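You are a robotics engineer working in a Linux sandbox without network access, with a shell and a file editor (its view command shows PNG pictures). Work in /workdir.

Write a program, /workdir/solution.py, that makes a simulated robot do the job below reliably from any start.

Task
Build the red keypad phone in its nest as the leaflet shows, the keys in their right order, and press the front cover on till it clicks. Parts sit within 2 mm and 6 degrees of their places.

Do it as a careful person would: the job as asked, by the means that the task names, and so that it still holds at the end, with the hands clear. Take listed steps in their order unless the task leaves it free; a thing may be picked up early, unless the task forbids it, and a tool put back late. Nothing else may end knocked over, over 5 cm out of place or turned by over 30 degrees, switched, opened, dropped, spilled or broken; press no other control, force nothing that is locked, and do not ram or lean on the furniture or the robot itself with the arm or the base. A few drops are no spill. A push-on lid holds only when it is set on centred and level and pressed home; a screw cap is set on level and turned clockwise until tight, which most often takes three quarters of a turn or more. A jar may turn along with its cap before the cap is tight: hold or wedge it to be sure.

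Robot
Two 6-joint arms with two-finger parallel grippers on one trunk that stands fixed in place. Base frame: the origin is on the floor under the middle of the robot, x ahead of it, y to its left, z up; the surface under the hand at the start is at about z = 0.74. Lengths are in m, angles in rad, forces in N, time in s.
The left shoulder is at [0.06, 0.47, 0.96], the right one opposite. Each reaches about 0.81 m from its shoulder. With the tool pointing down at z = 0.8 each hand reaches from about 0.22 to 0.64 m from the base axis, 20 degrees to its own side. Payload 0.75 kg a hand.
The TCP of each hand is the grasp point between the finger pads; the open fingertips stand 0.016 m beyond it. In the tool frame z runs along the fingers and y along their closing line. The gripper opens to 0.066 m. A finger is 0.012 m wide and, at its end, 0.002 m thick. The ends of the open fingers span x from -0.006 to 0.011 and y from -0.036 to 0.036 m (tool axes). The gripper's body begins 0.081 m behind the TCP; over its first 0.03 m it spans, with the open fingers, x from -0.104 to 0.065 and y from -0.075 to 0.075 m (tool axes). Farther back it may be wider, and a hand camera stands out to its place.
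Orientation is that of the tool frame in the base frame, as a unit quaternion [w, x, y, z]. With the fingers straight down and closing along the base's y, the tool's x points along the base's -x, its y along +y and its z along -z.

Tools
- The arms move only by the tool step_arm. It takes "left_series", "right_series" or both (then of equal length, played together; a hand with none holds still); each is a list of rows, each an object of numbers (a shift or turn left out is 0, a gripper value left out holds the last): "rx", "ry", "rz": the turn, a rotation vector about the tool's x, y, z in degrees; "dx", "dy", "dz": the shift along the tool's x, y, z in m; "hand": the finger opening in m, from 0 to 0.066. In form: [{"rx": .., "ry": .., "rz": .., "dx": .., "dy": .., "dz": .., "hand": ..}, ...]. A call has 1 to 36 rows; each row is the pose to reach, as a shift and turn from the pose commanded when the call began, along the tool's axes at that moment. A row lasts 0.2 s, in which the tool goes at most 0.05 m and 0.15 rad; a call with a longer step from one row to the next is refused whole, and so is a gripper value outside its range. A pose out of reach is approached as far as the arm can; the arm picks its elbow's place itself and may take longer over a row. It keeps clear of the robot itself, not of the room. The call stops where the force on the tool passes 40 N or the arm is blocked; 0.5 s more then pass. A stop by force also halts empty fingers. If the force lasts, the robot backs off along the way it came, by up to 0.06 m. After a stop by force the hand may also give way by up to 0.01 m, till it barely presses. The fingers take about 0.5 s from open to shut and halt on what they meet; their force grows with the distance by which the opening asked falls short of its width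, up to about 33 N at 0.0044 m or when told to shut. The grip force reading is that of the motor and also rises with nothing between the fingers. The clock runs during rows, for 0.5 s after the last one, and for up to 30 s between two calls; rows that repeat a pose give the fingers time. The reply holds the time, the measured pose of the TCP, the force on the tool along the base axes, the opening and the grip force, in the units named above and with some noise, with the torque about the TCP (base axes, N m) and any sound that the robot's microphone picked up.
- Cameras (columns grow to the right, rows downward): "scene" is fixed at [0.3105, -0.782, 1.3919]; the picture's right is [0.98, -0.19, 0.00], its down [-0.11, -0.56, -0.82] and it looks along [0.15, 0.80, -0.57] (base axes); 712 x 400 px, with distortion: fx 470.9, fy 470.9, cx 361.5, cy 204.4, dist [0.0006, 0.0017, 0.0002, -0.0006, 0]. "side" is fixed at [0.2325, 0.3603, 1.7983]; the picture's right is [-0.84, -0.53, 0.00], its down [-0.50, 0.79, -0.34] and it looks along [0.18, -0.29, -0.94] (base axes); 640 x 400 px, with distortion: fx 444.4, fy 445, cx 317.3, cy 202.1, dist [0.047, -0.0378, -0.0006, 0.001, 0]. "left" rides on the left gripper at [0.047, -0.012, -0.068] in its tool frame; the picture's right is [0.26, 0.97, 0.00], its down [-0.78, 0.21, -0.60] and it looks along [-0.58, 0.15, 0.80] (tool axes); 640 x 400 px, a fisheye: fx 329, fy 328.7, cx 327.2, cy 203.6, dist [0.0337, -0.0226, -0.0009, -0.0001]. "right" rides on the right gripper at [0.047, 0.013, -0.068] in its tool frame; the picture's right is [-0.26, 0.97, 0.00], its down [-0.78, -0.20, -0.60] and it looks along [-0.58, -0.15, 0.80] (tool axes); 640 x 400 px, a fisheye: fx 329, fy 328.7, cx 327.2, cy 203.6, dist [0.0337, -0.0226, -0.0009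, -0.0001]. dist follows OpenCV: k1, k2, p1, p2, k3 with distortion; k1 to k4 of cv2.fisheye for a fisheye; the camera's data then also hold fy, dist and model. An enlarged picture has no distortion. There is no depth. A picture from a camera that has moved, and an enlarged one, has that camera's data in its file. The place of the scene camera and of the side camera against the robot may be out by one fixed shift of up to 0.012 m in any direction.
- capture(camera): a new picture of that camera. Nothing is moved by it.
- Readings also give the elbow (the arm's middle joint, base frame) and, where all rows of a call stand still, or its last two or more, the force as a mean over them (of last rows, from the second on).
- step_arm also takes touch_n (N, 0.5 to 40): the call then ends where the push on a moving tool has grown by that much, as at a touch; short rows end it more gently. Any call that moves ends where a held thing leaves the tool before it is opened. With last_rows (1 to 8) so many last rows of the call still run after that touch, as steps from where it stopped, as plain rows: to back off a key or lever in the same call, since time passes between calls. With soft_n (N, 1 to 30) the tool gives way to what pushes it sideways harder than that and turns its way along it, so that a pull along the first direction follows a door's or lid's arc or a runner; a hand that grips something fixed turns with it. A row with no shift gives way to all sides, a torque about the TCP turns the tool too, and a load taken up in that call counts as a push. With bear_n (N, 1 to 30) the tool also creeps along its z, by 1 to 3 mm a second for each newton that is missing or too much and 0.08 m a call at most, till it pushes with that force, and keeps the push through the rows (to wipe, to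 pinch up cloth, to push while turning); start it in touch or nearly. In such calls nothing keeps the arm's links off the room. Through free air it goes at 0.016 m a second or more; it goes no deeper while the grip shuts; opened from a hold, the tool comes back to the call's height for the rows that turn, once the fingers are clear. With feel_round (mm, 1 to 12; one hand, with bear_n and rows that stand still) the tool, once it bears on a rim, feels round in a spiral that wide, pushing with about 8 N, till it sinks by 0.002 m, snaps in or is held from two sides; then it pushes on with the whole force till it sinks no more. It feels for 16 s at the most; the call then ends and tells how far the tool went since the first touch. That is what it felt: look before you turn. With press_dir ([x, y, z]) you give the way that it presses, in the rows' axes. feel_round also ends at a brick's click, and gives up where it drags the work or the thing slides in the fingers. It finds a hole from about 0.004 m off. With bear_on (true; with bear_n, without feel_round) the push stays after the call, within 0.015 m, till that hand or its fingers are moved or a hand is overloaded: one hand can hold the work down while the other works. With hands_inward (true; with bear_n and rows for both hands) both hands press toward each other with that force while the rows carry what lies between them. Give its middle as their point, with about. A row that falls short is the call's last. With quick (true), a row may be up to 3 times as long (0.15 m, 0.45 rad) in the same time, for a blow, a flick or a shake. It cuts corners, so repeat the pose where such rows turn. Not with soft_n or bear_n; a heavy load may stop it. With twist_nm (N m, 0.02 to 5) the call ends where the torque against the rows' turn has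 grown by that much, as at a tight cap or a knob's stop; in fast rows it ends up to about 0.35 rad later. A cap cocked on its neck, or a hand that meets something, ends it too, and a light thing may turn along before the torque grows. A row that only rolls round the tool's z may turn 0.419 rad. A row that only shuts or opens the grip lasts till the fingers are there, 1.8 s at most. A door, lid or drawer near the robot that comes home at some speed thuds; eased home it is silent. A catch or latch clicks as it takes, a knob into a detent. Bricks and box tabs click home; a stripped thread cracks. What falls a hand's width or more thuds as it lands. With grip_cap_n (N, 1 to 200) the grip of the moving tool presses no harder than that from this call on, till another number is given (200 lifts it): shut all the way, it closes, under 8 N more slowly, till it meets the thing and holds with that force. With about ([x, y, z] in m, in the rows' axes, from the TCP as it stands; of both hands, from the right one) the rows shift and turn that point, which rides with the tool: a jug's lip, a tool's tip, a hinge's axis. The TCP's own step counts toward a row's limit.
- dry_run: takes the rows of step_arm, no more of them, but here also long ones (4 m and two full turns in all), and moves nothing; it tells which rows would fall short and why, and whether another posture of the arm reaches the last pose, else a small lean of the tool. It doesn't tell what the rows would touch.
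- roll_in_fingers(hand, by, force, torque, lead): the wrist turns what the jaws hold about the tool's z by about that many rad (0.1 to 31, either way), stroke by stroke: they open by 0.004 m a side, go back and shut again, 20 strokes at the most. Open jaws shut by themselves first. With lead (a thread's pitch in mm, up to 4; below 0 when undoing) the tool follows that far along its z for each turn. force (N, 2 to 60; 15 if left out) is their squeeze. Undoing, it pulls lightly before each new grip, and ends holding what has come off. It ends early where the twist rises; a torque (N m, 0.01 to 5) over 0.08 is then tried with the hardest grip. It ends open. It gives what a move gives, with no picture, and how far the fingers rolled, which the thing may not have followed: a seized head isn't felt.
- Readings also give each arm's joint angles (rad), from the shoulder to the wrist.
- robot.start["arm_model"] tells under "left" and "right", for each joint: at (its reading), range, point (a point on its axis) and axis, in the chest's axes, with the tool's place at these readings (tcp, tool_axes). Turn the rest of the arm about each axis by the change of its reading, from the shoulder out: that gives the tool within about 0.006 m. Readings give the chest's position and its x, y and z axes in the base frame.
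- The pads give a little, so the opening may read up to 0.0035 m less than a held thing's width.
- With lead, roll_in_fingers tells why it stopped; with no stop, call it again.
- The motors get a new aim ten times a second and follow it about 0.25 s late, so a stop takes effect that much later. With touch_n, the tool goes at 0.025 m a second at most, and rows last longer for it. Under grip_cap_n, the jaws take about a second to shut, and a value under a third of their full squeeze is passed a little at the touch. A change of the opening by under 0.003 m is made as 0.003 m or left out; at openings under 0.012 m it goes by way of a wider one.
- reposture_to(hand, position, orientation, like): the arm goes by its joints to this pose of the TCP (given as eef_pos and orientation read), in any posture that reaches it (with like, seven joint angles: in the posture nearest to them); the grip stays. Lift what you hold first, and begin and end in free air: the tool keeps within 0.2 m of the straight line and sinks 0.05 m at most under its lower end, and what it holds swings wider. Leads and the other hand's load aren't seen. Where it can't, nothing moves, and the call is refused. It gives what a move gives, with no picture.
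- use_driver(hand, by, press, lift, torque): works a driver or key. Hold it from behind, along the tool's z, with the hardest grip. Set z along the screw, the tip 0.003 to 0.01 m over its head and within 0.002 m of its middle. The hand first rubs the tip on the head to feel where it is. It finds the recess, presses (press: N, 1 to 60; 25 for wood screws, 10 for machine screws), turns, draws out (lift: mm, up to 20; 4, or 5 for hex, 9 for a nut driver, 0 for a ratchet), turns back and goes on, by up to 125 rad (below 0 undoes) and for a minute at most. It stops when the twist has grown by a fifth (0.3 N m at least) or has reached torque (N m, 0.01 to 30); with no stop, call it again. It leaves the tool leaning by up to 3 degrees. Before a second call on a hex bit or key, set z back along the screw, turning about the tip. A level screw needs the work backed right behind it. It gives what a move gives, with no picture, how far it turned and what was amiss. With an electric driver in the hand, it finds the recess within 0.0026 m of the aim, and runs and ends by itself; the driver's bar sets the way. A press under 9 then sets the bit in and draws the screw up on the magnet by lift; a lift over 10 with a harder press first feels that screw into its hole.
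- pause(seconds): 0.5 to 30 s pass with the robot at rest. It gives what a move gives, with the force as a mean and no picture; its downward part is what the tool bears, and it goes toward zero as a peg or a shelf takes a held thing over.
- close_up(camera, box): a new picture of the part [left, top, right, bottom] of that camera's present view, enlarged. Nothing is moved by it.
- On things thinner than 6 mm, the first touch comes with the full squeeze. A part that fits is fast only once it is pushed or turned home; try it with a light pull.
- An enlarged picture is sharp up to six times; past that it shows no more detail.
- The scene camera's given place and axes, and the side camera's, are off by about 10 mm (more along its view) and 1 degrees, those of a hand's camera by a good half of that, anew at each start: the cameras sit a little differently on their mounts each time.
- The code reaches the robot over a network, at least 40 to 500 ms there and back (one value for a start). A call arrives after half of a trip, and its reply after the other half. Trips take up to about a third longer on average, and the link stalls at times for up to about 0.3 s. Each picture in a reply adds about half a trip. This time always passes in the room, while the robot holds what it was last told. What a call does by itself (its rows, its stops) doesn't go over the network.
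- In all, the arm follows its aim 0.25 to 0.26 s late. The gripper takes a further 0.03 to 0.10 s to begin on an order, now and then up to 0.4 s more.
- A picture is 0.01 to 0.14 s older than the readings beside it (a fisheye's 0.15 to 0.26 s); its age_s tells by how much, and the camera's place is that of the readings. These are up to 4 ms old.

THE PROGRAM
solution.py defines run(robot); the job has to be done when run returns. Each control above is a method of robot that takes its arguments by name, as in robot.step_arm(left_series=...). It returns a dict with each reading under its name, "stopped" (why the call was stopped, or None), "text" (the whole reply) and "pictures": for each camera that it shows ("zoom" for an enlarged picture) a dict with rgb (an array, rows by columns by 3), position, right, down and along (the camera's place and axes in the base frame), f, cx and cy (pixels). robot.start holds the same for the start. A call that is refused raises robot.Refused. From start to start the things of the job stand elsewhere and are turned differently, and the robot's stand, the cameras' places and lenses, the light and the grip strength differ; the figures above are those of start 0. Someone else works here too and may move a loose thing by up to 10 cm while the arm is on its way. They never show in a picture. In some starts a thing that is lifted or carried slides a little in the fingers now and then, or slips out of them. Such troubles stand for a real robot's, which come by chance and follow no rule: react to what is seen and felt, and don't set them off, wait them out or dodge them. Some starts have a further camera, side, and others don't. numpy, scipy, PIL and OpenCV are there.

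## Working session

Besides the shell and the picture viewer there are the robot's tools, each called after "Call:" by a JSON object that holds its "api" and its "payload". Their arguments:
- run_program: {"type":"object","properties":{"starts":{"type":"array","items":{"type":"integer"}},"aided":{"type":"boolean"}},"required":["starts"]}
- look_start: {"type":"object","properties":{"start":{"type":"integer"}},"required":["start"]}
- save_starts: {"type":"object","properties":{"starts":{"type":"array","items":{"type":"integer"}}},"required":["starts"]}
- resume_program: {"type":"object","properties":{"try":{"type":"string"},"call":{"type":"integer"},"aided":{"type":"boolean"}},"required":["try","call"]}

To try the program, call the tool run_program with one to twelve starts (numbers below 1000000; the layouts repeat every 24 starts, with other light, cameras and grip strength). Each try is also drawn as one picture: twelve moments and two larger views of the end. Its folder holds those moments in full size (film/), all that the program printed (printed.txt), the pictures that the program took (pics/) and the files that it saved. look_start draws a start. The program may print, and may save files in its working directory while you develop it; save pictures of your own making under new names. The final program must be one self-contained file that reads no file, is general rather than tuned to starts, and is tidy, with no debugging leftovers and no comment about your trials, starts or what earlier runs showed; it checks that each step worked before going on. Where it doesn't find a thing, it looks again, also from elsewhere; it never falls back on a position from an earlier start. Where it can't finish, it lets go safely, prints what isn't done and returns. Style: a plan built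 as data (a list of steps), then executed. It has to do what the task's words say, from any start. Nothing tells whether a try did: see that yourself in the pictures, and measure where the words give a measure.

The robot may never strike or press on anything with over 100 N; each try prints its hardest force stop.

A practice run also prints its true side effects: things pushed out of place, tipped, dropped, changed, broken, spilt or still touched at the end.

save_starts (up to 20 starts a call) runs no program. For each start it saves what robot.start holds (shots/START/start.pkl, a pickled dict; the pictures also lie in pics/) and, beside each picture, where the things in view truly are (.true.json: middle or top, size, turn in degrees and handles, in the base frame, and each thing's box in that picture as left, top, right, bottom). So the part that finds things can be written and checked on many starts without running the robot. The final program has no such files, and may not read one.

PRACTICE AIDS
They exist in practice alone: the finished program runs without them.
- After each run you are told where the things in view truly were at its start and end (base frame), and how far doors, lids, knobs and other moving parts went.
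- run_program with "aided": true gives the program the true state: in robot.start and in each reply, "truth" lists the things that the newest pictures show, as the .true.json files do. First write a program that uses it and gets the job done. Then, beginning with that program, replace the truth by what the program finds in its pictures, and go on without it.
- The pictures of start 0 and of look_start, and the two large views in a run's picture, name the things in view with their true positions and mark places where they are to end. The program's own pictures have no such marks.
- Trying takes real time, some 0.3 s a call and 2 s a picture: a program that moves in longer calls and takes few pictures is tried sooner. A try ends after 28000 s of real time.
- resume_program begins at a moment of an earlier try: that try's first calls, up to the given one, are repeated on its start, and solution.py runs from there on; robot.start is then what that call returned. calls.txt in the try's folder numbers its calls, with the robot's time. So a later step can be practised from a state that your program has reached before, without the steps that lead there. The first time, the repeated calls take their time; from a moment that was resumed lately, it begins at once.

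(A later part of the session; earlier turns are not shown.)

```bash
cd /workdir; cat src/2_models.py; cat dev/hook.py dev/x4.py
```

```text
# ---------------------------------------------------------------- shapes (given in mm)

COLOURS = {"mat": (66, 150, 153), "white": (228, 226, 212), "dark": (52, 52, 54), "red": (185, 48, 52),
           "green": (52, 130, 72), "blue": (62, 105, 200), "yellow": (232, 180, 60),
           "grey": (170, 170, 165), "navy": (35, 48, 66)}
CORNERS = ((1, 1), (-1, 1), (-1, -1), (1, -1))
WALL_SHADE = 0.62


def rect(width, length, x=0.0, y=0.0, radius=0.0):
    arc = np.linspace(0, 1, 5) if radius else [0]
    return np.array([(x + a * (width / 2 - radius) + radius * np.cos((k + t) * np.pi / 2),
                      y + b * (length / 2 - radius) + radius * np.sin((k + t) * np.pi / 2))
                     for k, (a, b) in enumerate(CORNERS) for t in arc])


def span(x0, x1, y0, y1):
    return rect(abs(x1 - x0), abs(y1 - y0), (x0 + x1) / 2, (y0 + y1) / 2)


def disc(diameter, x=0.0, y=0.0, count=16):
    angles = np.arange(count) * 2 * np.pi / count
    return np.column_stack([x + diameter / 2 * np.cos(angles), y + diameter / 2 * np.sin(angles)])


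def oval(x, y, half_width, half_height):
    ring = disc(2, count=14) * (half_width, half_height) + (x, y)
    return np.vstack([ring, ring[:1]]).ravel()


def stroke(numbers, width):
    """The outline of a pen stroke through x, y, x, y, ..."""
    line = np.reshape(numbers, (-1, 2))
    along = np.gradient(line, axis=0)
    across = along[:, ::-1] * (1, -1) / np.linalg.norm(along, axis=1, keepdims=True) * width / 2
    return np.vstack([line + across, (line - across)[::-1]])


@dataclass
class Slab:
    """An outline drawn up from one height to another, tapering if it has another outline on top."""
    colour: str
    bottom: float
    top: float
    outline: np.ndarray
    holes: tuple = ()
    top_outline: np.ndarray = None
    shade: float = 1.0
    trust: float = 1.0

    def rings(self, height):
        outline = self.outline
        if self.top_outline is not None:
            outline = outline + (self.top_outline - outline) * (height - self.bottom) / (self.top - self.bottom)
        loops = [outline] + [hole[::-1] for hole in self.holes]
        return [np.column_stack([loop, np.full(len(loop), height)]) * MM for loop in loops]


def print_on(colour, height, outline, **options):
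    return Slab(colour, height, height, np.array(outline, float), **options)


def guides(colour, bottom, top, x, y, width, length, arm, chamfer, shade=1.0):
    """The four chamfered corners of a pocket."""
    slabs, thick = [], 1.6
    for a, b in CORNERS:
        def block(x0, x1, y0, y1):
            return span(x + a * (width / 2 + x0), x + a * (width / 2 + x1),
                        y + b * (length / 2 + y0), y + b * (length / 2 + y1))
        slabs += [Slab(colour, bottom, top, block(0, thick, -arm, thick), (), block(chamfer, thick, -arm, thick), shade),
                  Slab(colour, bottom, top, block(-arm, 0, 0, thick), (), block(-arm, 0, chamfer, thick), shade)]
    return slabs


class Shape:
    """A stack of slabs, as faces to paint and edges to look for. Its origin is the middle of its foot."""

    def __init__(self, size, slabs, lettered=False):
        self.size, self.slabs, self.lettered = np.array(size) * MM, slabs, lettered
        self.middle = UP * self.size[2] / 2
        self.radius = np.linalg.norm(self.size) / 2
        self.corners = np.array(list(itertools.product((-0.5, 0.5), (-0.5, 0.5), (0, 1)))) * self.size
        self.colours = np.array([np.array(COLOURS[slab.colour]) * slab.shade * shade
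                                 for slab in slabs for shade in (1, WALL_SHADE)], np.float32)
        levels = sorted({height for slab in slabs for height in (slab.bottom, slab.top)})
        self.caps = [(slab.rings(slab.bottom), slab.rings(slab.top)) for slab in slabs]
        pieces, whole = [], []
        for index, slab in enumerate(slabs):
            cuts = [height for height in levels if slab.bottom <= height <= slab.top]
            pieces += [(index, quad) for low, high in zip(cuts, cuts[1:]) for quad in self.quads(slab, low, high)]
            whole += [(index, quad) for quad in self.quads(slab, slab.bottom, slab.top)]
        self.piece_slab, self.pieces = map(np.array, zip(*pieces))
        self.wall_slab, self.walls = map(np.array, zip(*whole))
        lengths = [len(ring) for rings, _ in self.caps for ring in rings]
        self.previous_wall = np.concatenate([np.roll(np.arange(end - length, end), 1)
                                             for end, length in zip(np.cumsum(lengths), lengths)])
        self.wall_trust = np.array([slab.trust for slab in slabs])[self.wall_slab]

    @staticmethod
    def quads(slab, low, high):
        return [quad for below, above in zip(slab.rings(low), slab.rings(high))
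                for quad in np.stack([below, np.roll(below, -1, 0), np.roll(above, -1, 0), above], axis=1)]


def assembled(things):
    """One shape of (shape, position in mm) pairs, with the size of the first."""
    slabs = []
    for shape, (x, y, z) in things:
        def moved(outline):
            return None if outline is None else outline + (x, y)

        slabs += [Slab(slab.colour, round(slab.bottom + z, 2), round(slab.top + z, 2), moved(slab.outline),
                       tuple(map(moved, slab.holes)), moved(slab.top_outline), slab.shade, slab.trust)
                  for slab in shape.slabs]
    return Shape(things[0][0].size / MM, slabs)


NEST_TOP, SHELL_FLOOR, SHELL_RIM, BOARD_SEAT, BOARD_TOP = 8.3, 1.3, 5.7, 7.1, 1.2
PINS = ((18, 54), (-18, 54), (21, -56), (-21, -56))


def nest_shape():
    top, tall = NEST_TOP, NEST_TOP + 5
    slabs = [Slab("white", 0, top, rect(100, 170.2, radius=1.5)),
             print_on("yellow", top, [(-9.9, 70.5), (9.9, 70.5), (0, 83.1)]),
             Slab("white", top, tall, span(-28.1, 28.1, -62.5, -68.4), (), span(-28.1, 28.1, -64.9, -68.4))]
    for a, b in CORNERS:
        slabs += [Slab("grey", top, top + 2.2, disc(8, a * 42.3, b * 76.4)),
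                  print_on("dark", top + 2.2, disc(2.7, a * 42.3, b * 76.4, 12)),
                  Slab("white", top, tall, span(a * 28.1, a * 34.3, b * 46.7, b * 68.4), (),
                       span(a * 30.6, a * 34.3, b * 46.7, b * 68.4))]
    slabs += [Slab("white", top, tall, span(a * 12.2, a * 28.1, 62.5, 68.4), (), span(a * 12.2, a * 28.1, 64.9, 68.4))
              for a in (1, -1)]
    return Shape((100, 170, top), slabs)


def shell_shape():
    floor, inside = SHELL_FLOOR, rect(53.05, 121.3, radius=4.4)
    slabs = [Slab("red", 0, floor, inside, shade=0.8, trust=0),
             Slab("red", 0, SHELL_RIM, rect(56.3, 124.65, radius=6), (inside,)),
             Slab("red", 2, SHELL_RIM, span(-7, 7, 62.3, 65.7))]
    for a in (-1, 0, 1):
        slabs += [Slab("yellow", floor, 4.6, rect(2, 2, a * 6, 8.8)),
                  print_on("red", floor, rect(14.8, 1, -10.5, 34 + a * 3.5), shade=0.4)]
    for x, y in PINS:
        slabs += [Slab("red", floor, BOARD_SEAT, disc(5.1, x, y), shade=0.9),
                  Slab("red", BOARD_SEAT, 9.9, disc(2.4, x, y, 10), trust=0.5),
                  Slab("red", 9.9, 12, disc(2.4, x, y, 10), (), disc(0.6, x, y, 10), trust=0)]
    for pocket in ((0, -18, 34.7, 50.7, 6), (-10.5, 34, 20.7, 14.7, 4), (14.5, 34, 10.7, 10.7, 4)):
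        slabs += guides("red", floor, 4, *pocket, chamfer=1, shade=0.9)
    return Shape((56, 124, SHELL_RIM), slabs)


def cover_shape():
    outline, inside = rect(56, 124.1, radius=6), rect(52.8, 120.8, radius=4.4)
    keys, lens, window = span(-21.8, 21.8, -52, 3.8), span(-22, 22, 11, 45), span(-20.2, 20.2, 15.1, 43)
    return Shape((56, 124, 8), [
        Slab("red", 0, 7.6, outline, (inside,), trust=0.35),
        Slab("dark", 0, 7.6, inside, (inside * 0.99,), trust=0),
        Slab("red", 7.6, 8, outline, (keys, window), rect(55.4, 123.5, radius=5.7), trust=0.35),
        print_on("red", 8, span(-24, 24, -54.5, 5.5), holes=(keys,)),
        print_on("dark", 8, span(-24.3, 24.2, 6.7, 46.5), holes=(lens,)),
        print_on("dark", 8, lens, holes=(window,), trust=0.3),
        *(print_on("dark", 8, rect(11.3, 0.9, 0, 52.3 + a * 1.8)) for a in (-1, 0, 1))])


def battery_shape():
    return Shape((34, 50, 5.5), [
        Slab("dark", 0, 5.5, rect(34, 50, radius=1.6)),
        print_on("white", 5.5, span(-16.4, 16.4, -24.45, 18)),
        print_on("blue", 5.5, span(-16.4, 16.4, -10.1, -2.6)),
        print_on("grey", 5.5, span(-10.3, 10.5, -20.5, -13.6), shade=0.8, trust=0),
        *(print_on("yellow", 5.5, rect(4.2, 4.6, a * 6.1, 21.8)) for a in (-1, 0, 1))])


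def board_shape():
    top = BOARD_TOP
    return Shape((50, 118, top), [
        Slab("green", 0, top, rect(50.5, 118.9, radius=3.8), tuple(disc(2.9, x, y, 10) for x, y in PINS)),
        print_on("white", top, span(-23.45, 23.45, -52.1, 4.1)),
        print_on("yellow", top, span(-8, 8, 9, 12.5)),
        *(print_on("grey", top, disc(5.5, a * 14, -2 - b * 11)) for a in (-1, 0, 1) for b in range(5)),
        *guides("white", top, 3.2, 0, 27, 42.7, 34.7, 6, 0.7),
        *guides("white", top, 3.2, 0, 52.4, 14.7, 6.7, 2.5, 0.7)])


def display_shape():
    return Shape((42, 34, 3.5), [
        Slab("white", 0, 3.5, rect(41.75, 33.75, radius=0.6)),
        print_on("navy", 3.5, span(-19.35, 19.35, -10.85, 15.4)),
        print_on("yellow", 3.5, span(-8.45, 8.45, -16.45, -12.3))])


def frame_shape():
    return Shape((49, 64, 2.4), [
        Slab("dark", 0, 2.4, span(-24.65, 24.65, -32, -24.15), (disc(3.2, 21, -29, 12), disc(3.2, -21, -29, 12)), shade=1.3),
        *(Slab("dark", 0, 2.4, span(a * 20.85, a * 24.65, -24.15, 32), (), span(a * 22, a * 24.65, -24.15, 32), 1.2)
          for a in (1, -1)),
        *(Slab("dark", 0, 2.4, rect(41.8, 1.05, 0, -13.57 + 11.02 * k)) for k in range(4)),
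        Slab("dark", 0, 2.4, span(-20.9, 20.9, 29.95, 32))])


SIX = (1.3, 1.5, 0.85, 2.2, 0.1, 2.4, -0.95, 1.9, -1.45, 0.5, -1.45, -0.9, -1, -2.1, 0, -2.48,
       1, -2.1, 1.4, -1, 1.05, -0.1, 0.1, 0.28, -1, -0.2)
HANDSET = (1.55, [(-3.7, -1.65, -2.65, 0.75), (-2.9, 0.88, 2.9, 0.88), (2.65, 0.75, 3.7, -1.65)])
GLYPHS = {  # the pen's width and its strokes
    "1": (1.0, [(0.1, 2.8, 0.1, -2.5), (-1.85, -2.45, 2, -2.45), (-1.85, 1.45, -0.1, 2.45)]),
    "2": (1.0, [(-1.45, 1.15, -1.05, 2.05, 0, 2.35, 1, 2.05, 1.3, 1.2, 0.85, 0.25, -0.9, -1.25, -1.55, -2.3),
                (-2.05, -2.42, 1.92, -2.42)]),
    "3": (1.0, [(-1.45, 1.25, -1, 2.1, 0, 2.35, 1, 2.05, 1.25, 1.2, 0.8, 0.3, -0.65, 0),
                (0, 0, 1.05, -0.45, 1.42, -1.3, 1.05, -2.15, 0, -2.47, -1.05, -2.15, -1.5, -1.3)]),
    "4": (0.95, [(0.87, 2.8, 0.87, -2.85), (-2.25, -1.28, 2.15, -1.28), (-1.8, -1.1, 0.6, 2.6)]),
    "5": (1.0, [(1.7, 2.38, -1.35, 2.38), (-1.2, 2.8, -1.4, -0.35),
                (-1.1, -0.1, 0.2, 0.42, 1.15, 0, 1.48, -1, 1.05, -2.05, 0, -2.43, -1, -2.15, -1.5, -1.45)]),
    "6": (1.0, [SIX]),
    "7": (1.05, [(-2, 2.3, 1.88, 2.3), (1.45, 2.1, 0.3, 0.3, -0.4, -1.4, -0.6, -2.85)]),
    "8": (1.0, [oval(0, 1.28, 1.3, 1.12), oval(0, -1.2, 1.47, 1.25)]),
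    "9": (1.0, [-np.array(SIX) - 0.04]),
    "0": (1.0, [oval(-0.07, 0, 1.45, 2.45)]),
    "*": (0.7, [(-0.07, -0.75, -0.07 + 1.55 * np.sin(k * 72 * DEG), -0.75 + 1.55 * np.cos(k * 72 * DEG))
                for k in range(5)]),
    "#": (0.58, [(-1.55, -2.85, -0.35, 2.75), (0.35, -2.85, 1.55, 2.75),
                 (-1.95, 0.88, 2.15, 0.88), (-2.15, -1.08, 1.98, -1.08)]),
    "call": HANDSET,
    "OK": (0.8, [oval(-2.05, 0, 1.65, 1.73), (0.93, 2, 0.93, -2.08), (1.2, -0.5, 3.7, 2), (2.1, 0.1, 3.8, -2.08)]),
    "end": HANDSET}
KEY_GROUNDS = {"call": "green", "OK": "dark", "end": "red"}


def row_shape(keys):
    top = 6.2
    slabs = [Slab("white", 0, 3, rect(41, 9, radius=1.2))]
    for x, key in zip((-14, 0, 14), keys):
        slabs.append(Slab("white", 3, top, rect(13, 9, x, 0, 1.5)))
        if key in KEY_GROUNDS:
            slabs.append(print_on(KEY_GROUNDS[key], top, rect(11.6, 7.55, x, 0, 0.8), shade=1.25))
        width, strokes = GLYPHS[key]
        slabs += [print_on("white" if key in KEY_GROUNDS else "dark", top, stroke(line, width) + (x, 0), trust=0.7)
                  for line in strokes]
    return Shape((41, 9, top), slabs, lettered=keys[0] not in KEY_GROUNDS)


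def capped_shape(size, colour, outline, cap_colour, cap, trust=1.0):
    return Shape(size, [Slab(colour, 0, size[2], outline, trust=trust), print_on(cap_colour, size[2], cap)])


UNSEEN_TIP = 1.2


def finger_section(back, side, opening, margin=0.0):
    """A finger's cross-section, so many mm behind its visible end, in the tool's x and y."""
    inner, middle = opening / MM / 2 - 0.2, TIP[0] / MM
    return span(middle - 5 - 0.368 * back - margin, middle + 5 + 0.199 * back + margin,
                side * (inner + 0.103 * back - margin), side * (inner + 1.45 + 0.448 * back + margin))


def fingers_shape(opening, near, far, margin=0.0):
    """Both fingers in the tool's frame, between two distances behind their visible ends."""
    tip = TIP[2] / MM - UNSEEN_TIP
    return Shape((30, 60, 30), [
        Slab("dark", tip - far, tip - near + margin, finger_section(far, side, opening, margin), (),
             finger_section(near, side, opening, margin), 0.8) for side in (1, -1)])


NEST = nest_shape()
SHAPES = {
    "back shell": shell_shape(),
    "motor": capped_shape((10, 10, 5), "white", disc(9.6, count=24), "blue", disc(7.56, count=24), 0.25),
    "speaker": capped_shape((20, 14, 5), "dark", rect(19.65, 13.8, radius=3), "white", rect(15.1, 9, radius=3)),
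    "battery": battery_shape(),
    "board": board_shape(),
    "earpiece": capped_shape((14, 6, 3.5), "dark", rect(13.6, 5.7, radius=1), "yellow", rect(12.7, 4.9, radius=0.6)),
    "display": display_shape(),
    "key frame": frame_shape(),
    "call row": row_shape(("call", "OK", "end")),
    "row 123": row_shape("123"),
    "row 456": row_shape("456"),
    "row 789": row_shape("789"),
    "row *0#": row_shape("*0#"),
    "front cover": cover_shape()}


# ---- dev hooks
import pickle,os,time,traceback,sys,copy
np.set_printoptions(linewidth=220,suppress=True,precision=1)
META=[]; SEEN=[]; LOGF=open('log.txt','w'); G=dict(calls=0,t=0,truth={},sounds=[])
TRUE={'red back shell':'back shell','white battery':'battery','ringer speaker':'speaker','vibration motor':'motor','motor':'motor','earpiece':'earpiece','keypad board':'board','key frame':'key frame','small display':'display','red front cover':'front cover','call key row':'call row','key row one to three':'row 123','key row four to six':'row 456','key row seven to nine':'row 789','star key row':'row *0#'}
def log(*a): print('%4d %6.1f'%(G['calls'],G['t']),*a,file=LOGF,flush=True)
def dump(name,x): pickle.dump(x,open(name,'wb'))
def P(p): return '[%.1f %.1f %.1f|y%.1f t%.1f]'%(*(p[:3,3]*1e3),yaw_of(p)/DEG,tilt_of(p)/DEG)
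def D(a,b):
    d=difference(a,b); return '(%.2f %.2f %.2f|%.1f %.1f %.1f)'%(*(d[:3]*1e3),*(d[3:]/DEG))
class Proxy:
    def __init__(s,r): s.r=r; s.start=r.start; s.Refused=r.Refused
    def __getattr__(s,n):
        f=getattr(s.r,n)
        def g(**k):
            x=f(**k); G['calls']+=1; G['t']=x.get('time',G['t'])
            if x.get('truth'): G['truth']=x['truth']
            extra={a:b for a,b in x.items() if 'joints allow' not in a and 'cx and cy' not in a and not a.startswith(('left_','right_','chest')) and a not in('time','text','pictures','truth','stopped','stops so far')}
            if extra or x.get('stopped'): log('   !!',n,x.get('stopped'),str(extra)[:300])
            return x
        return g
def truth(name):
    T=G['truth']
    for t in (T if isinstance(T,list) else []):
        if TRUE.get(t.get('name'))==name: return 'T[%.0f %.0f %.0f|y%.0f t%.0f]'%(t['centre'][0]*1e3,t['centre'][1]*1e3,t['foot_top_z'][0]*1e3,t['yaw'],t['tilt'])
_photo=Arm.photo
def photo(self,*a,**k):
    p=_photo(self,*a,**k); p.number=len(META); G['pic']=p.number
    META.append(dict(side=self.side,focal=p.focal,centre=p.centre,camera=p.camera,read=self.read_joints,opening=self.opening,tool=self.tool,time=self.reply['time'],by=sys._getframe(1).f_code.co_name,truth=G['truth']))
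    dump('meta.pkl',META); return p
Arm.photo=photo
def wrap(cls,name,after=None,before=None):
    f=getattr(cls,name)
    def g(self,*a,**k):
        if before: before(self,*a,**k)
        c,t=G['calls'],time.process_time()
        try: r=f(self,*a,**k)
        except Trouble as e:
            if not getattr(e,'told',0): log('  TROUBLE in',name,type(e).__name__,e,'pic',G.get('pic')); e.told=1
            raise
        G['n'],G['cpu']=G['calls']-c,time.process_time()-t
        if after: after(self,r,*a,**k)
        return r
    setattr(cls,name,g)
def note(name,p): SEEN.append((G.get('pic'),name,p)); dump('seen.pkl',SEEN)
def mv(m):
    h=m.grasp.hold
    return '%s%s%s c%.1f w%.0f o%.0f lean%.0f tip%s'%(m.arm.side[0],'L' if m.grasp.ledge else '' if m.grasp.square is None else '~','>seat' if m.to_seat else '>'+face_up(m.target),m.cost,m.grasp.width*1e3,m.opening*1e3,np.degrees(np.arcsin(h[2,0])),carry(h,TIP)*1e3)+' tool tilt %.0f'%(180-tilt_of(m.target@h)/DEG)+' '+P(m.target)
def cal_after(w,r,side):
    c=w.calibration; n=c.numbers; k=12*list(w.arms).index(side)
    log('cal',side,'off',n[k:k+6]/DEG,'mount',n[k+6:k+9]*1e3,n[k+9:k+12]/DEG,'nest',P(c.nest),'res',np.sqrt((c.misses(n)[30:].reshape(-1,6)**2).mean(1)))
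wrap(Workplace,'calibrate',cal_after)
wrap(Workplace,'survey',lambda w,r:log('survey pic',G['pic'],'cpu %.0f missing'%G['cpu'],[n for n in SEATS if n not in w.loose and n not in w.seated]))
def insp(w,r,name,guess):
    s=w.loose[name][0] if r else guess
    note(name,s.pose); log(' inspect',name,r,'pic',G['pic'],P(s.pose),'%.2f'%s.score,'off '+D(w.seat_of(name),s.pose)+' ps %.2f %.2f'%(G['ps'],G['ss']) if np.linalg.norm((w.seat_of(name)-s.pose)[:3,3])<0.03 else '','cpu %.1f'%G['cpu'],truth(name))
wrap(Workplace,'inspect',insp)
wrap(Workplace,'look_round',lambda w,r,name,c:log(' look_round',name,len(r)))
wrap(Planner,'best_move',lambda s,r,*a:log(' plan',mv(r),'cpu %.1f'%G['cpu']))
wrap(Planner,'move_as_held',lambda s,r,*a:log(' as held',mv(r),'room %.1f'%(s.finger_room(r.grasp,shifted(r.target,UP*s.rise*r.to_seat))*1e3)))
def sight(h,r,pic,g,*x): note(h.name,r.pose); log('  see pic',G['pic'],P(r.pose),'%.2f'%r.score,'d',D(g[0].pose,r.pose),truth(h.name) or '')
wrap(Handling,'sight',sight)
def sup(h,r):
    s=h.place.seat_of(h.name); p=h.arm.tool@h.held.pose; note(h.name,p); log('  phone pic',G['pic'],D(s,r@s),'%.2f %.2f'%(G.get('ps',0),G.get('ss',0)),'part off',D(r@s,p),truth(h.name) or '')
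wrap(Handling,'sight_phone',sup)
_fit=fit
def fit(pic,shape,*a,**k):
    r=_fit(pic,shape,*a,**k)
    if shape.size[1]>0.16: G['ps']=r.score; G['ss']=0
    elif a and a[0].covariance is SUPPORT_DOUBT: G['ss']=r.score
    return r
_rev=Workplace.review
def review(w,*a):
    b=set(w.seated); _rev(w,*a)
    if b-set(w.seated): log(' STRUCK OFF',b-set(w.seated))
Workplace.review=review
wrap(Arm,'settle',lambda a,r,*x,**k:log('  settle n',G['n'],'miss',r*np.repeat([1e3,1/DEG],3)))
wrap(Arm,'land',lambda a,r,g,p,*x:log('  land short %.1f'%(r*1e3),'miss',a.miss(g,p.mean(0))*np.repeat([1e3,1/DEG],3),'q',a.joints[1:3]/DEG))
wrap(Arm,'grip',lambda a,r,o,*x,**k:log('  grip %.1f -> %.1f'%(o*1e3,a.opening*1e3),'F',a.reply[a.side+'_grasp_force']))
for n in('pick','put_on_table','put_in_seat','recover'): wrap(Handling,n,None,lambda h,*a,n=n:log(' >',n))
wrap(Handling,'advance');wrap(Handling,'move')
wrap(Arm,'push',lambda a,r,j,p,f:log('  push',f,'F',a.reply[a.side+'_force'],'sunk',a.miss(tool_at(a.side,j),p)*np.repeat([1e3,1/DEG],3),'clicks',a.clicks))
wrap(Workplace,'note_seated',lambda w,r,n:log(' SEATED',n))
_carry_out=carry_out
def save_state(place,tag):
    keep=[(a,a.robot) for a in place.arms.values()]; over=place.overviews; place.overviews=[]
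    for a,_ in keep: a.robot=None
    def plain(o):
        if isinstance(o,np.ndarray): return o
        if isinstance(o,dict): return {k:plain(v) for k,v in o.items()}
        if isinstance(o,(list,tuple)): return type(o)(plain(v) for v in o)
        if isinstance(o,Arm): return ('ARM',o.side)
        if isinstance(o,Estimate): return ('EST',o.pose,o.covariance,o.score)
        return o
    t=place.table; c=place.calibration
    S=dict(calls=G['calls'],place={k:plain(v) for k,v in vars(place).items() if k not in('table','arms','calibration','robot','phone')},
      table=dict(height=t.height,bare=np.packbits(t.bare),seen=np.packbits(t.seen),leaflet=t.leaflet[::4,::4]),cal={k:plain(v) for k,v in vars(c).items() if k!='arms'},
      arms={s:{k:v for k,v in vars(a).items() if k not in('robot','table','lens','reply')} for s,a in place.arms.items()},lens={s:{k:v for k,v in a.lens.items() if k!='rgb'} for s,a in place.arms.items()})
    dump('state_%s.pkl'%tag,S); place.overviews=over
    for a,r in keep: a.robot=r
def load_state(robot,path):
    S=pickle.load(open(path,'rb')); G['calls']=S['calls']
    robot.start=dict(robot.start); robot.start['pictures']={s:dict(l,rgb=np.zeros((400,640,3),np.uint8)) for s,l in S['lens'].items()}
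    if 'left_eef_pos' not in robot.start or 'right_eef_pos' not in robot.start: robot.start.update({k:v for k,v in robot.pause(seconds=0.5).items() if k!='pictures'})
    w=Workplace(robot)
    def back(o):
        if isinstance(o,tuple) and len(o) and isinstance(o[0],str) and o[0]=='ARM': return w.arms[o[1]]
        if isinstance(o,tuple) and len(o) and isinstance(o[0],str) and o[0]=='EST': return Estimate(*o[1:])
        if isinstance(o,dict): return {k:back(v) for k,v in o.items()}
        if isinstance(o,(list,tuple)): return type(o)(back(v) for v in o)
        return o
    vars(w).update(back(S['place'])); vars(w.calibration).update(back(S['cal']))
    for s,a in w.arms.items(): vars(a).update(S['arms'][s])
    w.seated=list(w.seated)
    t=w.table; t.height=S['table']['height']
    for k in('bare','seen'): setattr(t,k,np.unpackbits(S['table'][k])[:t.bare.size].reshape(t.bare.shape)>0)
    t.leaflet=np.repeat(np.repeat(S['table']['leaflet'],4,0),4,1); t.nest=t.footprint(NEST,w.nest); t.furnish(w.loose_things())
    return w
def carry_out(place,step):
    k=PLAN.index(step)
    if k>=G.get('last',99): raise Trouble('last')
    if k!=G.get('k'):
        if not os.path.exists('state_%d.pkl'%k): save_state(place,k)
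        log('=====',k,step.part,'(resume at call %d)'%G['calls']); G['k']=k
    _carry_out(place,step)
_run=run
def run(robot):
    try: _run(Proxy(robot))
    except Exception: log(traceback.format_exc()); print(traceback.format_exc()[-600:])
    log('END cpu %.0f'%time.process_time())
CALLF=open('calls.log','w')
_play=Arm.play
def play(self,aims,opening=None,**k):
    try: _play(self,aims,opening,**k)
    finally:
        r=self.reply; print('%4d %6.1f %s %-8s n%d'%(G['calls'],G['t'],self.side[0],sys._getframe(1).f_code.co_name,len(aims)),'aim',np.round(aims[-1]/DEG,2).tolist(),'r-a',np.round((self.read_joints-aims[-1])/DEG,2).tolist(),'tip',np.round(carry(self.tool,TIP)*1e3,1).tolist(),'F',r[self.side+'_force'],file=CALLF,flush=True)
        if G.get('text'): print(r['text'],file=CALLF)
Arm.play=play
def resume(path,last=99):
    def run(robot):
        robot=Proxy(robot)
        try:
            w=load_state(robot,'/workdir/runs/'+path)
            G['last']=last; work(w)
        except Trouble as e: log('STOP',e)
        except Exception: log(traceback.format_exc()); print(traceback.format_exc()[-300:])
        log('END cpu %.0f'%time.process_time())
    return run
MOVES_PER_PART=6
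```

View /workdir/dev/v.png

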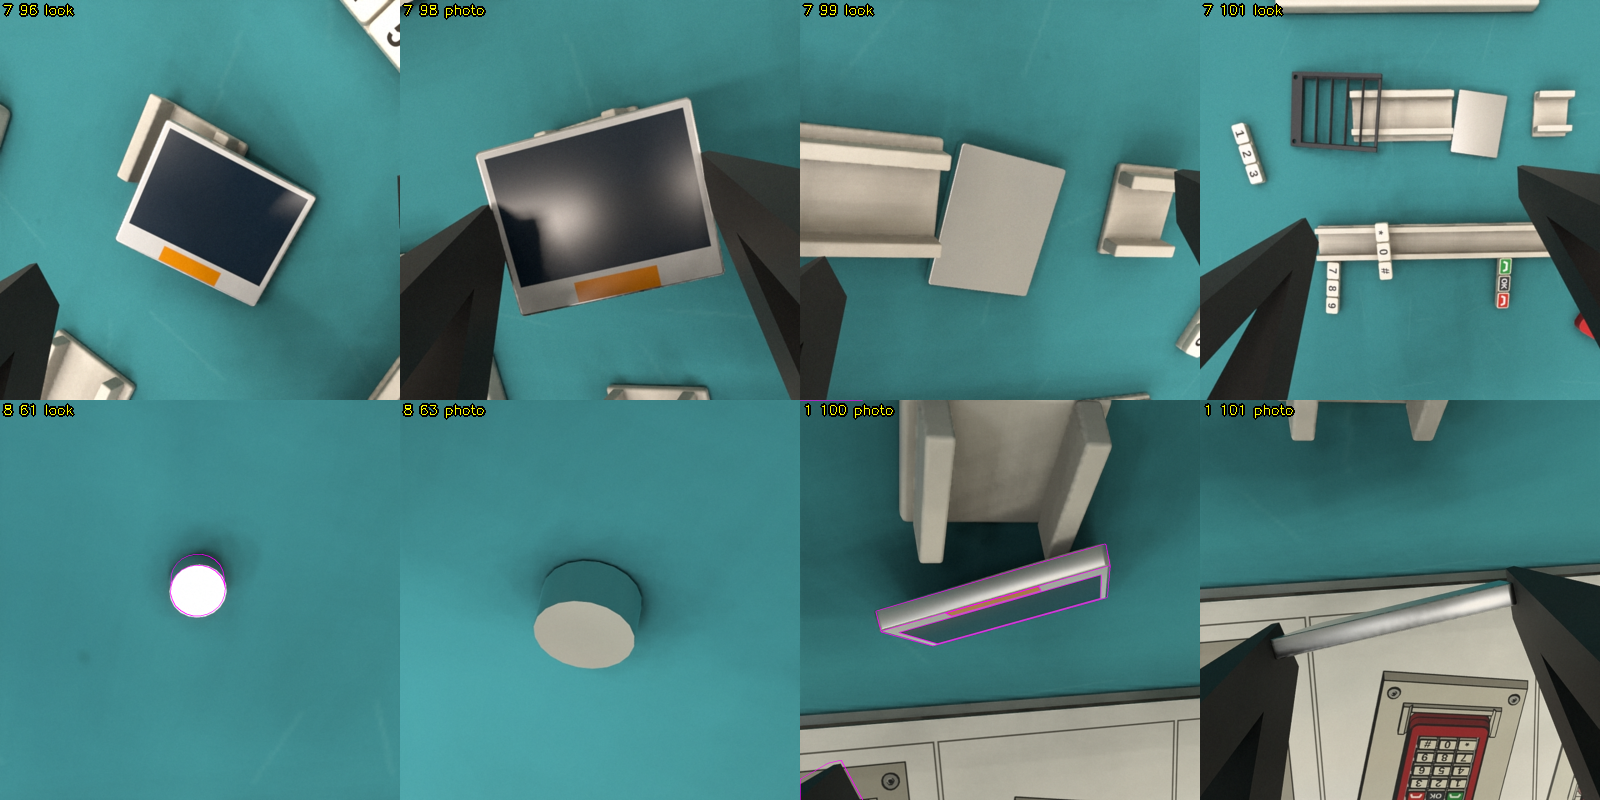

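```bash
cd /workdir/dev; cat holds.py; echo ------; cat h1.py; echo ------; cat h2.py; echo -----; cat ed.py; cat lib.py; sed -n 300,325p ../src/3_vision.py; ls ../runs | tail -20
```

```text
from lib import *
import re
def holds(run):
    """(part, step, hover pic, lift pic, [phone pics], hover pose, lift pose)"""
    S={(i,n):p for i,n,p in pickle.load(open('/workdir/runs/%s/seen.pkl'%run,'rb'))[::-1]}
    out=[];cur=None
    for l in open('/workdir/runs/%s/log.txt'%run):
        if m:=re.search(r'===== (\d+) (.*) \(',l): k,part=int(m[1]),m[2]
        elif ' plan ' in l: cur=dict(part=part,k=k,see=[],phone=[],held=False,call=int(l.split()[0])); out.append(cur)
        elif cur is None: continue
        elif (m:=re.search(r'see pic (\d+)',l)) and not cur['held']: cur['see'].append((int(m[1]),S.get((int(m[1]),part))))
        elif 'as held' in l: cur['held']=True
        elif m:=re.search(r'phone pic (\d+)',l): cur['phone'].append(int(m[1]))
        elif m:=re.search(r'TROUBLE in sight.*pic (\d+)',l):
            if cur['held']: cur['phone'].append(int(m[1]))
            else: cur['see'].append((int(m[1]),None))
        elif m:=re.search(r'grip 0.0 -> ([\d.]+)',l): cur.setdefault('opening',float(m[1]))
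    return out
def true_pose(meta,name):
    for t in meta['truth'] or []:
        if TRUE.get(t.get('name'))==name: return t
------
from holds import *
res=[]
for s in sys.argv[1:]:
    run='028_start'+s; get,M=pics(run)
    for h in holds(run):
        if len(h['see'])<2 or h['see'][1][1] is None or not h['phone']: continue
        name=h['part']; sh=SHAPES[name]; i,pl=h['see'][1]; held=inverse(M[i]['tool'])@pl
        w=state(run+'/state_%d.pkl'%h['k'])
        a=get(i); s0=fit(a,sh,Estimate(pl,NO_DOUBT),(),NO_DOUBT).score
        for j in h['phone']:
            p=get(j); g=M[j]['tool']@held; shift=w.shift_in(p,name,g); behind=[(w.phone,shift@w.nest)]
            u=fit(p,sh,Estimate(g,NO_DOUBT),behind,NO_DOUBT)
            t=fit(p,sh,Estimate(g,spread(1.2*MM,0.3*DEG)),behind,NO_DOUBT)
            mid=sh.middle+UP*sh.size[2]/2
            cam=inverse(p.camera); A,B=carry(cam@g,mid),carry(cam@t.pose,mid); ray=unit(A); dep=(B-A)@ray; lat=np.linalg.norm(B-A-dep*ray)
            T0,T1=true_pose(M[i],name),true_pose(M[j],name)
            res.append((s,name,j,s0,u.score,t.score,lat*1e3,dep*1e3,(M[j]['tool'][:3,:3].T@(carry(t.pose,mid)-carry(g,mid)))*1e3,h['phone'].index(j),(M[j]['opening']-M[i]['opening'])*1e3))
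pickle.dump(res,open('/tmp/h1_%s.pkl'%sys.argv[1],'wb'))
------
from holds import *
res=[]
for s in sys.argv[1:]:
    run='028_start'+s; get,M=pics(run); L=open('/workdir/runs/%s/log.txt'%run).read()
    for h in holds(run):
        if len(h['see'])<2 or h['see'][1][1] is None: continue
        name=h['part']; sh=SHAPES[name]; (i0,p0),(i,pl)=h['see'][:2]
        d=np.array([float(x) for x in re.search(r'see pic %d .* d \((.*?)\)'%i,L)[1].replace('|',' ').split()])*np.repeat([MM,DEG],3)
        g=pl@inverse(twist(d)); plan=re.search(r'\n *%d +[\d.]+ +plan (\S+)'%h['call'],L)[1]
        T0,T1=true_pose(M[i0],name),true_pose(M[i],name)
        if not(T0 and T1): continue
        p=get(i); out=[]
        for pr in [NO_DOUBT,spread(0.5*MM,0.8*DEG),spread(1.0*MM,0.8*DEG),spread(1.0*MM,1.5*DEG),spread(1.2*MM,3*DEG)]:
            e=fit(p,sh,Estimate(g,pr),(),NO_DOUBT,start=Estimate(g,spread(1.5*MM,2*DEG)))
            dz=(carry(e.pose,sh.middle)-carry(p0,sh.middle))-(np.array(T1['centre'])-T0['centre'])
            out.append([*(dz*1e3),tilt_of(e.pose)/DEG-T1['tilt'],e.score])
        res.append((s,name,i,plan,T0['tilt'],np.array(out)))
pickle.dump(res,open('/tmp/h2_%s.pkl'%sys.argv[1],'wb'))
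-----
def sub(path,old,new,n=1):
    path='/workdir/src/'+[f for f in __import__('os').listdir('/workdir/src') if f.startswith(str(path))][0]
    s=open(path).read(); assert s.count(old)>=1,(path,old); open(path,'w').write(s.replace(old,new) if n==0 else s.replace(old,new,n))
def between(path,a,b,new):
    path='/workdir/src/'+[f for f in __import__('os').listdir('/workdir/src') if f.startswith(str(path))][0]
    s=open(path).read(); i=s.index(a); j=s.index(b,i) if b else len(s); open(path,'w').write(s[:i]+new+s[j:])
import glob,sys,json,pickle,time,os
for f in sorted(glob.glob('/workdir/src/*.py')): exec(compile(open(f).read(),f,'exec'))
np.set_printoptions(linewidth=200,suppress=True,precision=2)
def load(path):
    p=json.load(open(path[:-4]+'.json'))
    return Picture(cv2.imread(path)[...,::-1].copy(),p['f'],np.array([p['cx'],p['cy']]),pose(turn(turn_vector(np.array([p['right'],p['down'],p['along']]).T)),p['position']))
def draw(pic,scene,size=None):
    ids,lut,_=render(pic,scene); im=cv2.resize(np.uint8(pic.rgb),None,fx=2,fy=2,interpolation=cv2.INTER_CUBIC)
    e=(ids!=np.roll(ids,1,0))|(ids!=np.roll(ids,1,1))
    if size and size<600: e=e|np.roll(e,1,0)|np.roll(e,1,1)
    im[e]=(255,0,255)
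    return im if size is None else cv2.resize(im,(size,size*im.shape[0]//im.shape[1]),interpolation=cv2.INTER_AREA)
def save(im,path='/workdir/dev/v.png'): cv2.imwrite(path,np.ascontiguousarray(np.uint8(im)[...,::-1]))
def sheet(ims,cols,labels=None):
    h=max(i.shape[0] for i in ims); w=max(i.shape[1] for i in ims); W=np.zeros(((len(ims)+cols-1)//cols*h,cols*w,3),np.uint8)
    for k,i in enumerate(ims):
        W[k//cols*h:k//cols*h+i.shape[0],k%cols*w:k%cols*w+i.shape[1]]=i
        if labels: 
            for c,t in(((0,0,0),3),((255,255,0),1)): cv2.putText(W,labels[k],(k%cols*w+3,k//cols*h+14),0,0.45,c,t)
    save(W)
TRUE={'red back shell':'back shell','white battery':'battery','ringer speaker':'speaker','vibration motor':'motor','motor':'motor','earpiece':'earpiece','keypad board':'board','key frame':'key frame','small display':'display','red front cover':'front cover','call key row':'call row','key row one to three':'row 123','key row four to six':'row 456','key row seven to nine':'row 789','star key row':'row *0#'}
class Same:
    posed=staticmethod(lambda p:p)
def pics(run):
    d='/workdir/runs/'+run; M=pickle.load(open(d+'/meta.pkl','rb')); F=sorted(glob.glob(d+'/pics/*_zoom.png'),key=lambda f:int(os.path.basename(f).split('_')[0]))
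    def get(i):
        m=M[i]; p=Picture(cv2.imread(F[i])[...,::-1].copy(),m['focal'],m['centre'],m['camera'],[(fingers_shape(m['opening'],0,65,0.5),m['tool'])]); p.meta=m; p.number=i; p.arm=Same; return p
    return get,M
class FakeRobot:
    def __init__(s): s.start=pickle.load(open('/workdir/shots/0/start.pkl','rb'))
def state(path):
    src=open('/workdir/dev/hook.py').read(); g=dict(globals()); g['G']={}
    exec(src[src.index('def load_state'):src.index('def carry_out')],g); return g['load_state'](FakeRobot(),'/workdir/runs/'+path)
def P(p): return '[%.1f %.1f %.1f|y%.1f t%.1f]'%(*(p[:3,3]*1e3),yaw_of(p)/DEG,tilt_of(p)/DEG)
def zoom(p,sh,pl,size=400,m=0.002):
    c=p.pixels(carry(pl,sh.middle)); r=int(p.scale_at(pl[:3,3])*(sh.radius*1.0+m)); z=size/2/r
    return Picture(cv2.warpAffine(p.rgb,np.array([[z,0,size/2-z*c[0]],[0,z,size/2-z*c[1]]]),(size,size),flags=cv2.INTER_CUBIC),p.focal*z,(p.centre-c)*z+size/2,p.camera,())
def show(p,sh,pl,size=400,m=0.004,plain=False): return cv2.resize(draw(zoom(p,sh,pl,size,m),[] if plain else [(sh,pl)]),(size,size),interpolation=cv2.INTER_AREA)
def survey_pics(run,w):
    get,M=pics(run); last=int([l for l in open('/workdir/runs/%s/log.txt'%run) if 'survey pic' in l][0].split('pic')[1].split()[0])
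    first=max(i for i,m in enumerate(M) if m['by']=='calibrate')+8
    return [get(i) for i in range(first,last+1)]
    return picture.hues


def hidden_in(picture):
    return render(picture, [])[0][::OVERSAMPLE, ::OVERSAMPLE] == HIDDEN


def with_ink(hues, rgb, scale):
    """The hues, with a spot of ink for each small dark mark that white encloses."""
    light, hues = np.uint8(rgb[..., 0]), hues.copy()
    brightest = cv2.dilate(light, np.ones((int(4 * MM * scale) | 1,) * 2, np.uint8))
    stats = cv2.connectedComponentsWithStats(np.uint8((light < 0.7 * brightest) | (brightest < 100)), connectivity=4)[2]
    for left, top, width, height, _ in stats[1:]:
        if 1.7 * MM < max(width, height) / scale < 7.5 * MM:
            cv2.circle(hues, (int(left + width // 2), int(top + height // 2)), int(3.2 * MM * scale), INK, -1)
    return hues


def hue_shares(hues, reduction):
    """How much of each hue there is about each pixel of a smaller picture."""
    return np.array([cv2.GaussianBlur(cv2.resize((hues == hue).astype(np.float32), None, fx=1 / reduction,
                                                 fy=1 / reduction, interpolation=cv2.INTER_AREA), (0, 0), 1.1)
                     for hue in range(INK + 1)])


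@functools.cache
026_start23
026_start3
026_start4
027_start0
028_start0
028_start1
028_start10
028_start11
028_start2
028_start3
028_start4
028_start5
028_start6
028_start7
028_start8
028_start9
029_start11
030_start11
031_start11
032_start11
```

```bash
cd /workdir; cat src/1_geometry.py; cat dev/tab.py; cat dev/p4.py
```

```text
"""Build the red keypad phone in its nest.

The hand cameras are calibrated against the fingers and the nest, the parts are found by
fitting their shapes to pictures, and each is carried to its seat and checked there.
Poses are 4 x 4 matrices in the base frame; lengths are in m unless they are marked mm.
"""
import contextlib
import copy
import functools
import itertools
from dataclasses import dataclass, replace

import cv2
import numpy as np
from scipy.optimize import least_squares
from scipy.spatial.transform import Rotation

cv2.setNumThreads(1)

MM = 0.001
DEG = np.pi / 180
UP = np.array([0.0, 0.0, 1.0])


class Trouble(Exception):
    """Something did not go as it should."""


class Stopped(Trouble):
    """The robot ended a move early."""


class Lost(Trouble):
    """A part is not where it was expected."""


# ---------------------------------------------------------------- poses

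def turn(vector):
    """The rotation matrix of a rotation vector."""
    return cv2.Rodrigues(np.array(vector, float))[0]


def turn_vector(matrix):
    return cv2.Rodrigues(np.ascontiguousarray(matrix))[0].ravel()


def about_x(angle):
    c, s = np.cos(angle), np.sin(angle)
    return np.array([[1.0, 0, 0], [0, c, -s], [0, s, c]])


def about_y(angle):
    c, s = np.cos(angle), np.sin(angle)
    return np.array([[c, 0, s], [0, 1.0, 0], [-s, 0, c]])


def about_z(angle):
    c, s = np.cos(angle), np.sin(angle)
    return np.array([[c, -s, 0], [s, c, 0], [0, 0, 1.0]])


def pose(rotation=None, position=(0, 0, 0)):
    result = np.eye(4)
    result[:3, 3] = position
    if rotation is not None:
        result[:3, :3] = rotation
    return result


def inverse(frame):
    return pose(frame[:3, :3].T, -frame[:3, :3].T @ frame[:3, 3])


def carry(frame, points):
    """Points given in a frame, in the frame that it stands in."""
    return np.asarray(points) @ frame[:3, :3].T + frame[:3, 3]


def shifted(frame, shift):
    return pose(frame[:3, :3], frame[:3, 3] + shift)


def turned_about(point, rotation):
    return pose(rotation, point - rotation @ point)


def twist(numbers):
    """The pose of six numbers: a shift and a rotation vector."""
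    return pose(turn(numbers[3:]), numbers[:3])


def difference(first, second):
    """The six numbers that lead from one pose to another, in the axes of the first."""
    step = inverse(first) @ second
    return np.concatenate([step[:3, 3], turn_vector(step[:3, :3])])


def tilt_of(frame):
    return np.arccos(np.clip(frame[2, 2], -1, 1))


def yaw_of(frame):
    return np.arctan2(frame[1, 0], frame[0, 0])


def unit(vector):
    return np.asarray(vector, float) / np.linalg.norm(vector)


def from_quaternion(quaternion):
    w, axis = quaternion[0], np.array(quaternion[1:], float)
    size = np.linalg.norm(axis)
    return turn(axis / max(size, 1e-12) * 2 * np.arctan2(size, w))


def to_quaternion(matrix):
    vector = turn_vector(matrix)
    angle = np.linalg.norm(vector)
    return [float(np.cos(angle / 2))] + (vector / max(angle, 1e-12) * np.sin(angle / 2)).tolist()


# ---------------------------------------------------------------- kinematics

SHOULDER = {"left": np.array([0.06, 0.47, 0.96]), "right": np.array([0.06, -0.47, 0.96])}
UPPER_ARM = np.array([0.06, 0.0, 0.3])
FOREARM = 0.3
HAND = 0.2
JOINT_MIN = np.array([-3.0, -1.8, 0.45, -2.6, 0.25, -2.95])
JOINT_MAX = np.array([3.0, 1.235, 3.0, 2.6, 2.0, 2.95])
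FINGERS_DOWN = np.diag([-1.0, 1.0, -1.0])
TIP = np.array([0.0041, 0.0, 0.016])


def chain(side, joints):
    """The tool's pose, with the axes of the six joints and a point on each."""
    waist = about_z(joints[0])
    upper = waist @ about_y(joints[1])
    fore = upper @ about_y(joints[2])
    rolled = fore @ about_z(joints[3])
    hand = rolled @ about_y(joints[4]) @ about_z(joints[5])
    shoulder = SHOULDER[side]
    elbow = shoulder + upper @ UPPER_ARM
    wrist = elbow + fore[:, 2] * FOREARM
    axes = np.array([UP, upper[:, 1], fore[:, 1], fore[:, 2], rolled[:, 1], hand[:, 2]])
    points = np.array([shoulder, shoulder, elbow, wrist, wrist, wrist])
    return pose(hand, wrist + hand[:, 2] * HAND), axes, points


def tool_at(side, joints):
    return chain(side, joints)[0]


def joints_at(side, tool):
    """The joints for a tool pose; the arm is stretched where the pose is too far."""
    wrist = tool[:3, 3] - HAND * tool[:3, 2] - SHOULDER[side]
    upper, crank = np.linalg.norm(UPPER_ARM), np.arctan2(UPPER_ARM[0], UPPER_ARM[2])
    bend = np.arccos(np.clip((wrist @ wrist - upper ** 2 - FOREARM ** 2) / (2 * upper * FOREARM), -1, 1))
    waist = np.arctan2(wrist[1], wrist[0])
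    slope = np.arctan2(np.hypot(wrist[0], wrist[1]), wrist[2])
    lift = slope - np.arctan2(FOREARM * np.sin(bend), upper + FOREARM * np.cos(bend)) - crank
    rest = (about_z(waist) @ about_y(lift + bend + crank)).T @ tool[:3, :3]
    return np.array([waist, lift, bend + crank, np.arctan2(rest[1, 2], rest[0, 2]),
                     np.arccos(np.clip(rest[2, 2], -1, 1)), np.arctan2(rest[2, 1], -rest[2, 0])])


def in_range(joints, slack=0.0):
    return bool((joints > JOINT_MIN + slack).all() and (joints < JOINT_MAX - slack).all())


def jacobian(side, joints, point):
    """How a point on the tool moves, and the tool turns, with each joint."""
    _, axes, points = chain(side, joints)
    return np.hstack([np.cross(axes, point - points), axes]).T


def tool_pose(position, yaw=0.0, lean=0.0):
    """Fingers down, turned about the vertical and leaning about their closing line."""
    return pose(about_z(yaw) @ FINGERS_DOWN @ about_y(lean), position)

# tab.py RUNprefix [part regex] : one line per move
import re,sys,glob
pat=sys.argv[2] if len(sys.argv)>2 else '.'
out=[]
for d in sorted(glob.glob('/workdir/runs/%s_start*'%sys.argv[1]),key=lambda d:int(d.split('start')[1])):
    s=d.split('start')[1]; part=None; cur=None; lastT=''
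    for l in open(d+'/log.txt'):
        l=l.rstrip(); m=re.match(r' *(\d+) +[\d.]+ +(.*)',l)
        if not m: continue
        c,b=int(m[1]),m[2]
        T=re.search(r'T\[(\S+) (\S+) (\S+)\|y(\S+) t(\d+)\]',b)
        if b.startswith('====='): part=re.match(r'===== \d+ (.*) \(',b)[1]
        elif b.startswith('inspect'):
            if cur is not None and not cur.get('done'):
                cur['done']=1; cur['txt']+=' => %s t%s'%('ok' if 'True' in b else 'NOTFOUND',T[5] if T else '?')
            lastT=T[5] if T else '?'
        elif b.startswith('SEATED') and cur: cur['txt']+=' SEATED'
        elif b.startswith('plan'):
            p=re.match(r'plan (\S+(?: side)?) c(\S+) w(\d+) o(\d+) lean(\S+) tip\[(.*?)\]',b)
            cur=dict(part=part,txt='%-2s %4d %-7s %s c%.0f w%s L%s z%s t%s'%(s,c,part.split()[-1] if part[:3]=='row' else part[-7:],p[1],float(p[2]),p[3],p[5],p[6].split()[-1],lastT),n=0,ph=[]); out.append(cur)
        elif cur and not cur.get('done'):
            if b.startswith('see'):
                cur['n']+=1
                if cur['n']==2 and T and not cur.get('held'):
                    e=re.search(r't([\d.]+)\] ([\d.]+)',b); cur['txt']+=' |lift t%s/%.0f s%s'%(T[5],float(e[1]),e[2][1:])
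                elif cur.get('held'): cur['txt']+=' R'
            elif b.startswith('as held'): cur['held']=1
            elif b.startswith('phone'): cur['txt']+=' p%s'%(T[5] if T else '?')
            elif b.startswith('TROUBLE'): cur['txt']+=' !'+('left' if 'left the tool' in b else 'FORCE' if 'force' in b else 'missed' if 'missed' in b else 'notseen' if 'not where' in b else b[11:50])
for o in out:
    if re.search(pat,o['part']): print(o['txt'])
from lib import *
def mv(m):
    h=m.grasp.hold
    return '%s%s%s c%.0f w%.0f o%.0f l%.0f tip%s'%(m.arm.side[0],'L' if m.grasp.ledge else '' if m.grasp.square is None else '~','>seat' if m.to_seat else '>'+face_up(m.target)+' t%.0f'%(tilt_of(m.target)/DEG),m.cost,m.grasp.width*1e3,m.opening*1e3,np.degrees(np.arcsin(h[2,0])),np.round(carry(h,TIP)*1e3).astype(int))
def plan(w,name,src):
    t=time.time()
    try: r=mv(Planner(w,SEATS[name]).best_move(src,[]))
    except Trouble as e: r='FAIL %s'%e
    print('  %-10s t%2.0f'%(name,tilt_of(src)/DEG),r,'%.0fs'%(time.time()-t))
for a in sys.argv[1:]:
    run,names=(a.split(':')+[''])[:2]; print(run)
    if run.startswith('023'):
        w=state(run+'/state_99.pkl')
        for st in PLAN:
            if not isinstance(st,Seat): continue
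            if not names or st.part in names.split(','): plan(w,st.part,w.loose[st.part][0].pose)
            w.note_seated(st.part)
        if not names:
            a,t,e=pressing_pose(w,PLAN[-1],carry(w.seat_of('front cover'),[0,0.0095,0.008])); print('  press',a.side,P(t),e*1e3,a.solve(t)/DEG)
    else:
        S=pickle.load(open('../runs/%s/seen.pkl'%run,'rb'))
        for name in names.split(','):
            w=state(run+'/state_%d.pkl'%PLAN.index(SEATS[name])); plan(w,name,[q for j,n,q in S if n==name][0])
```

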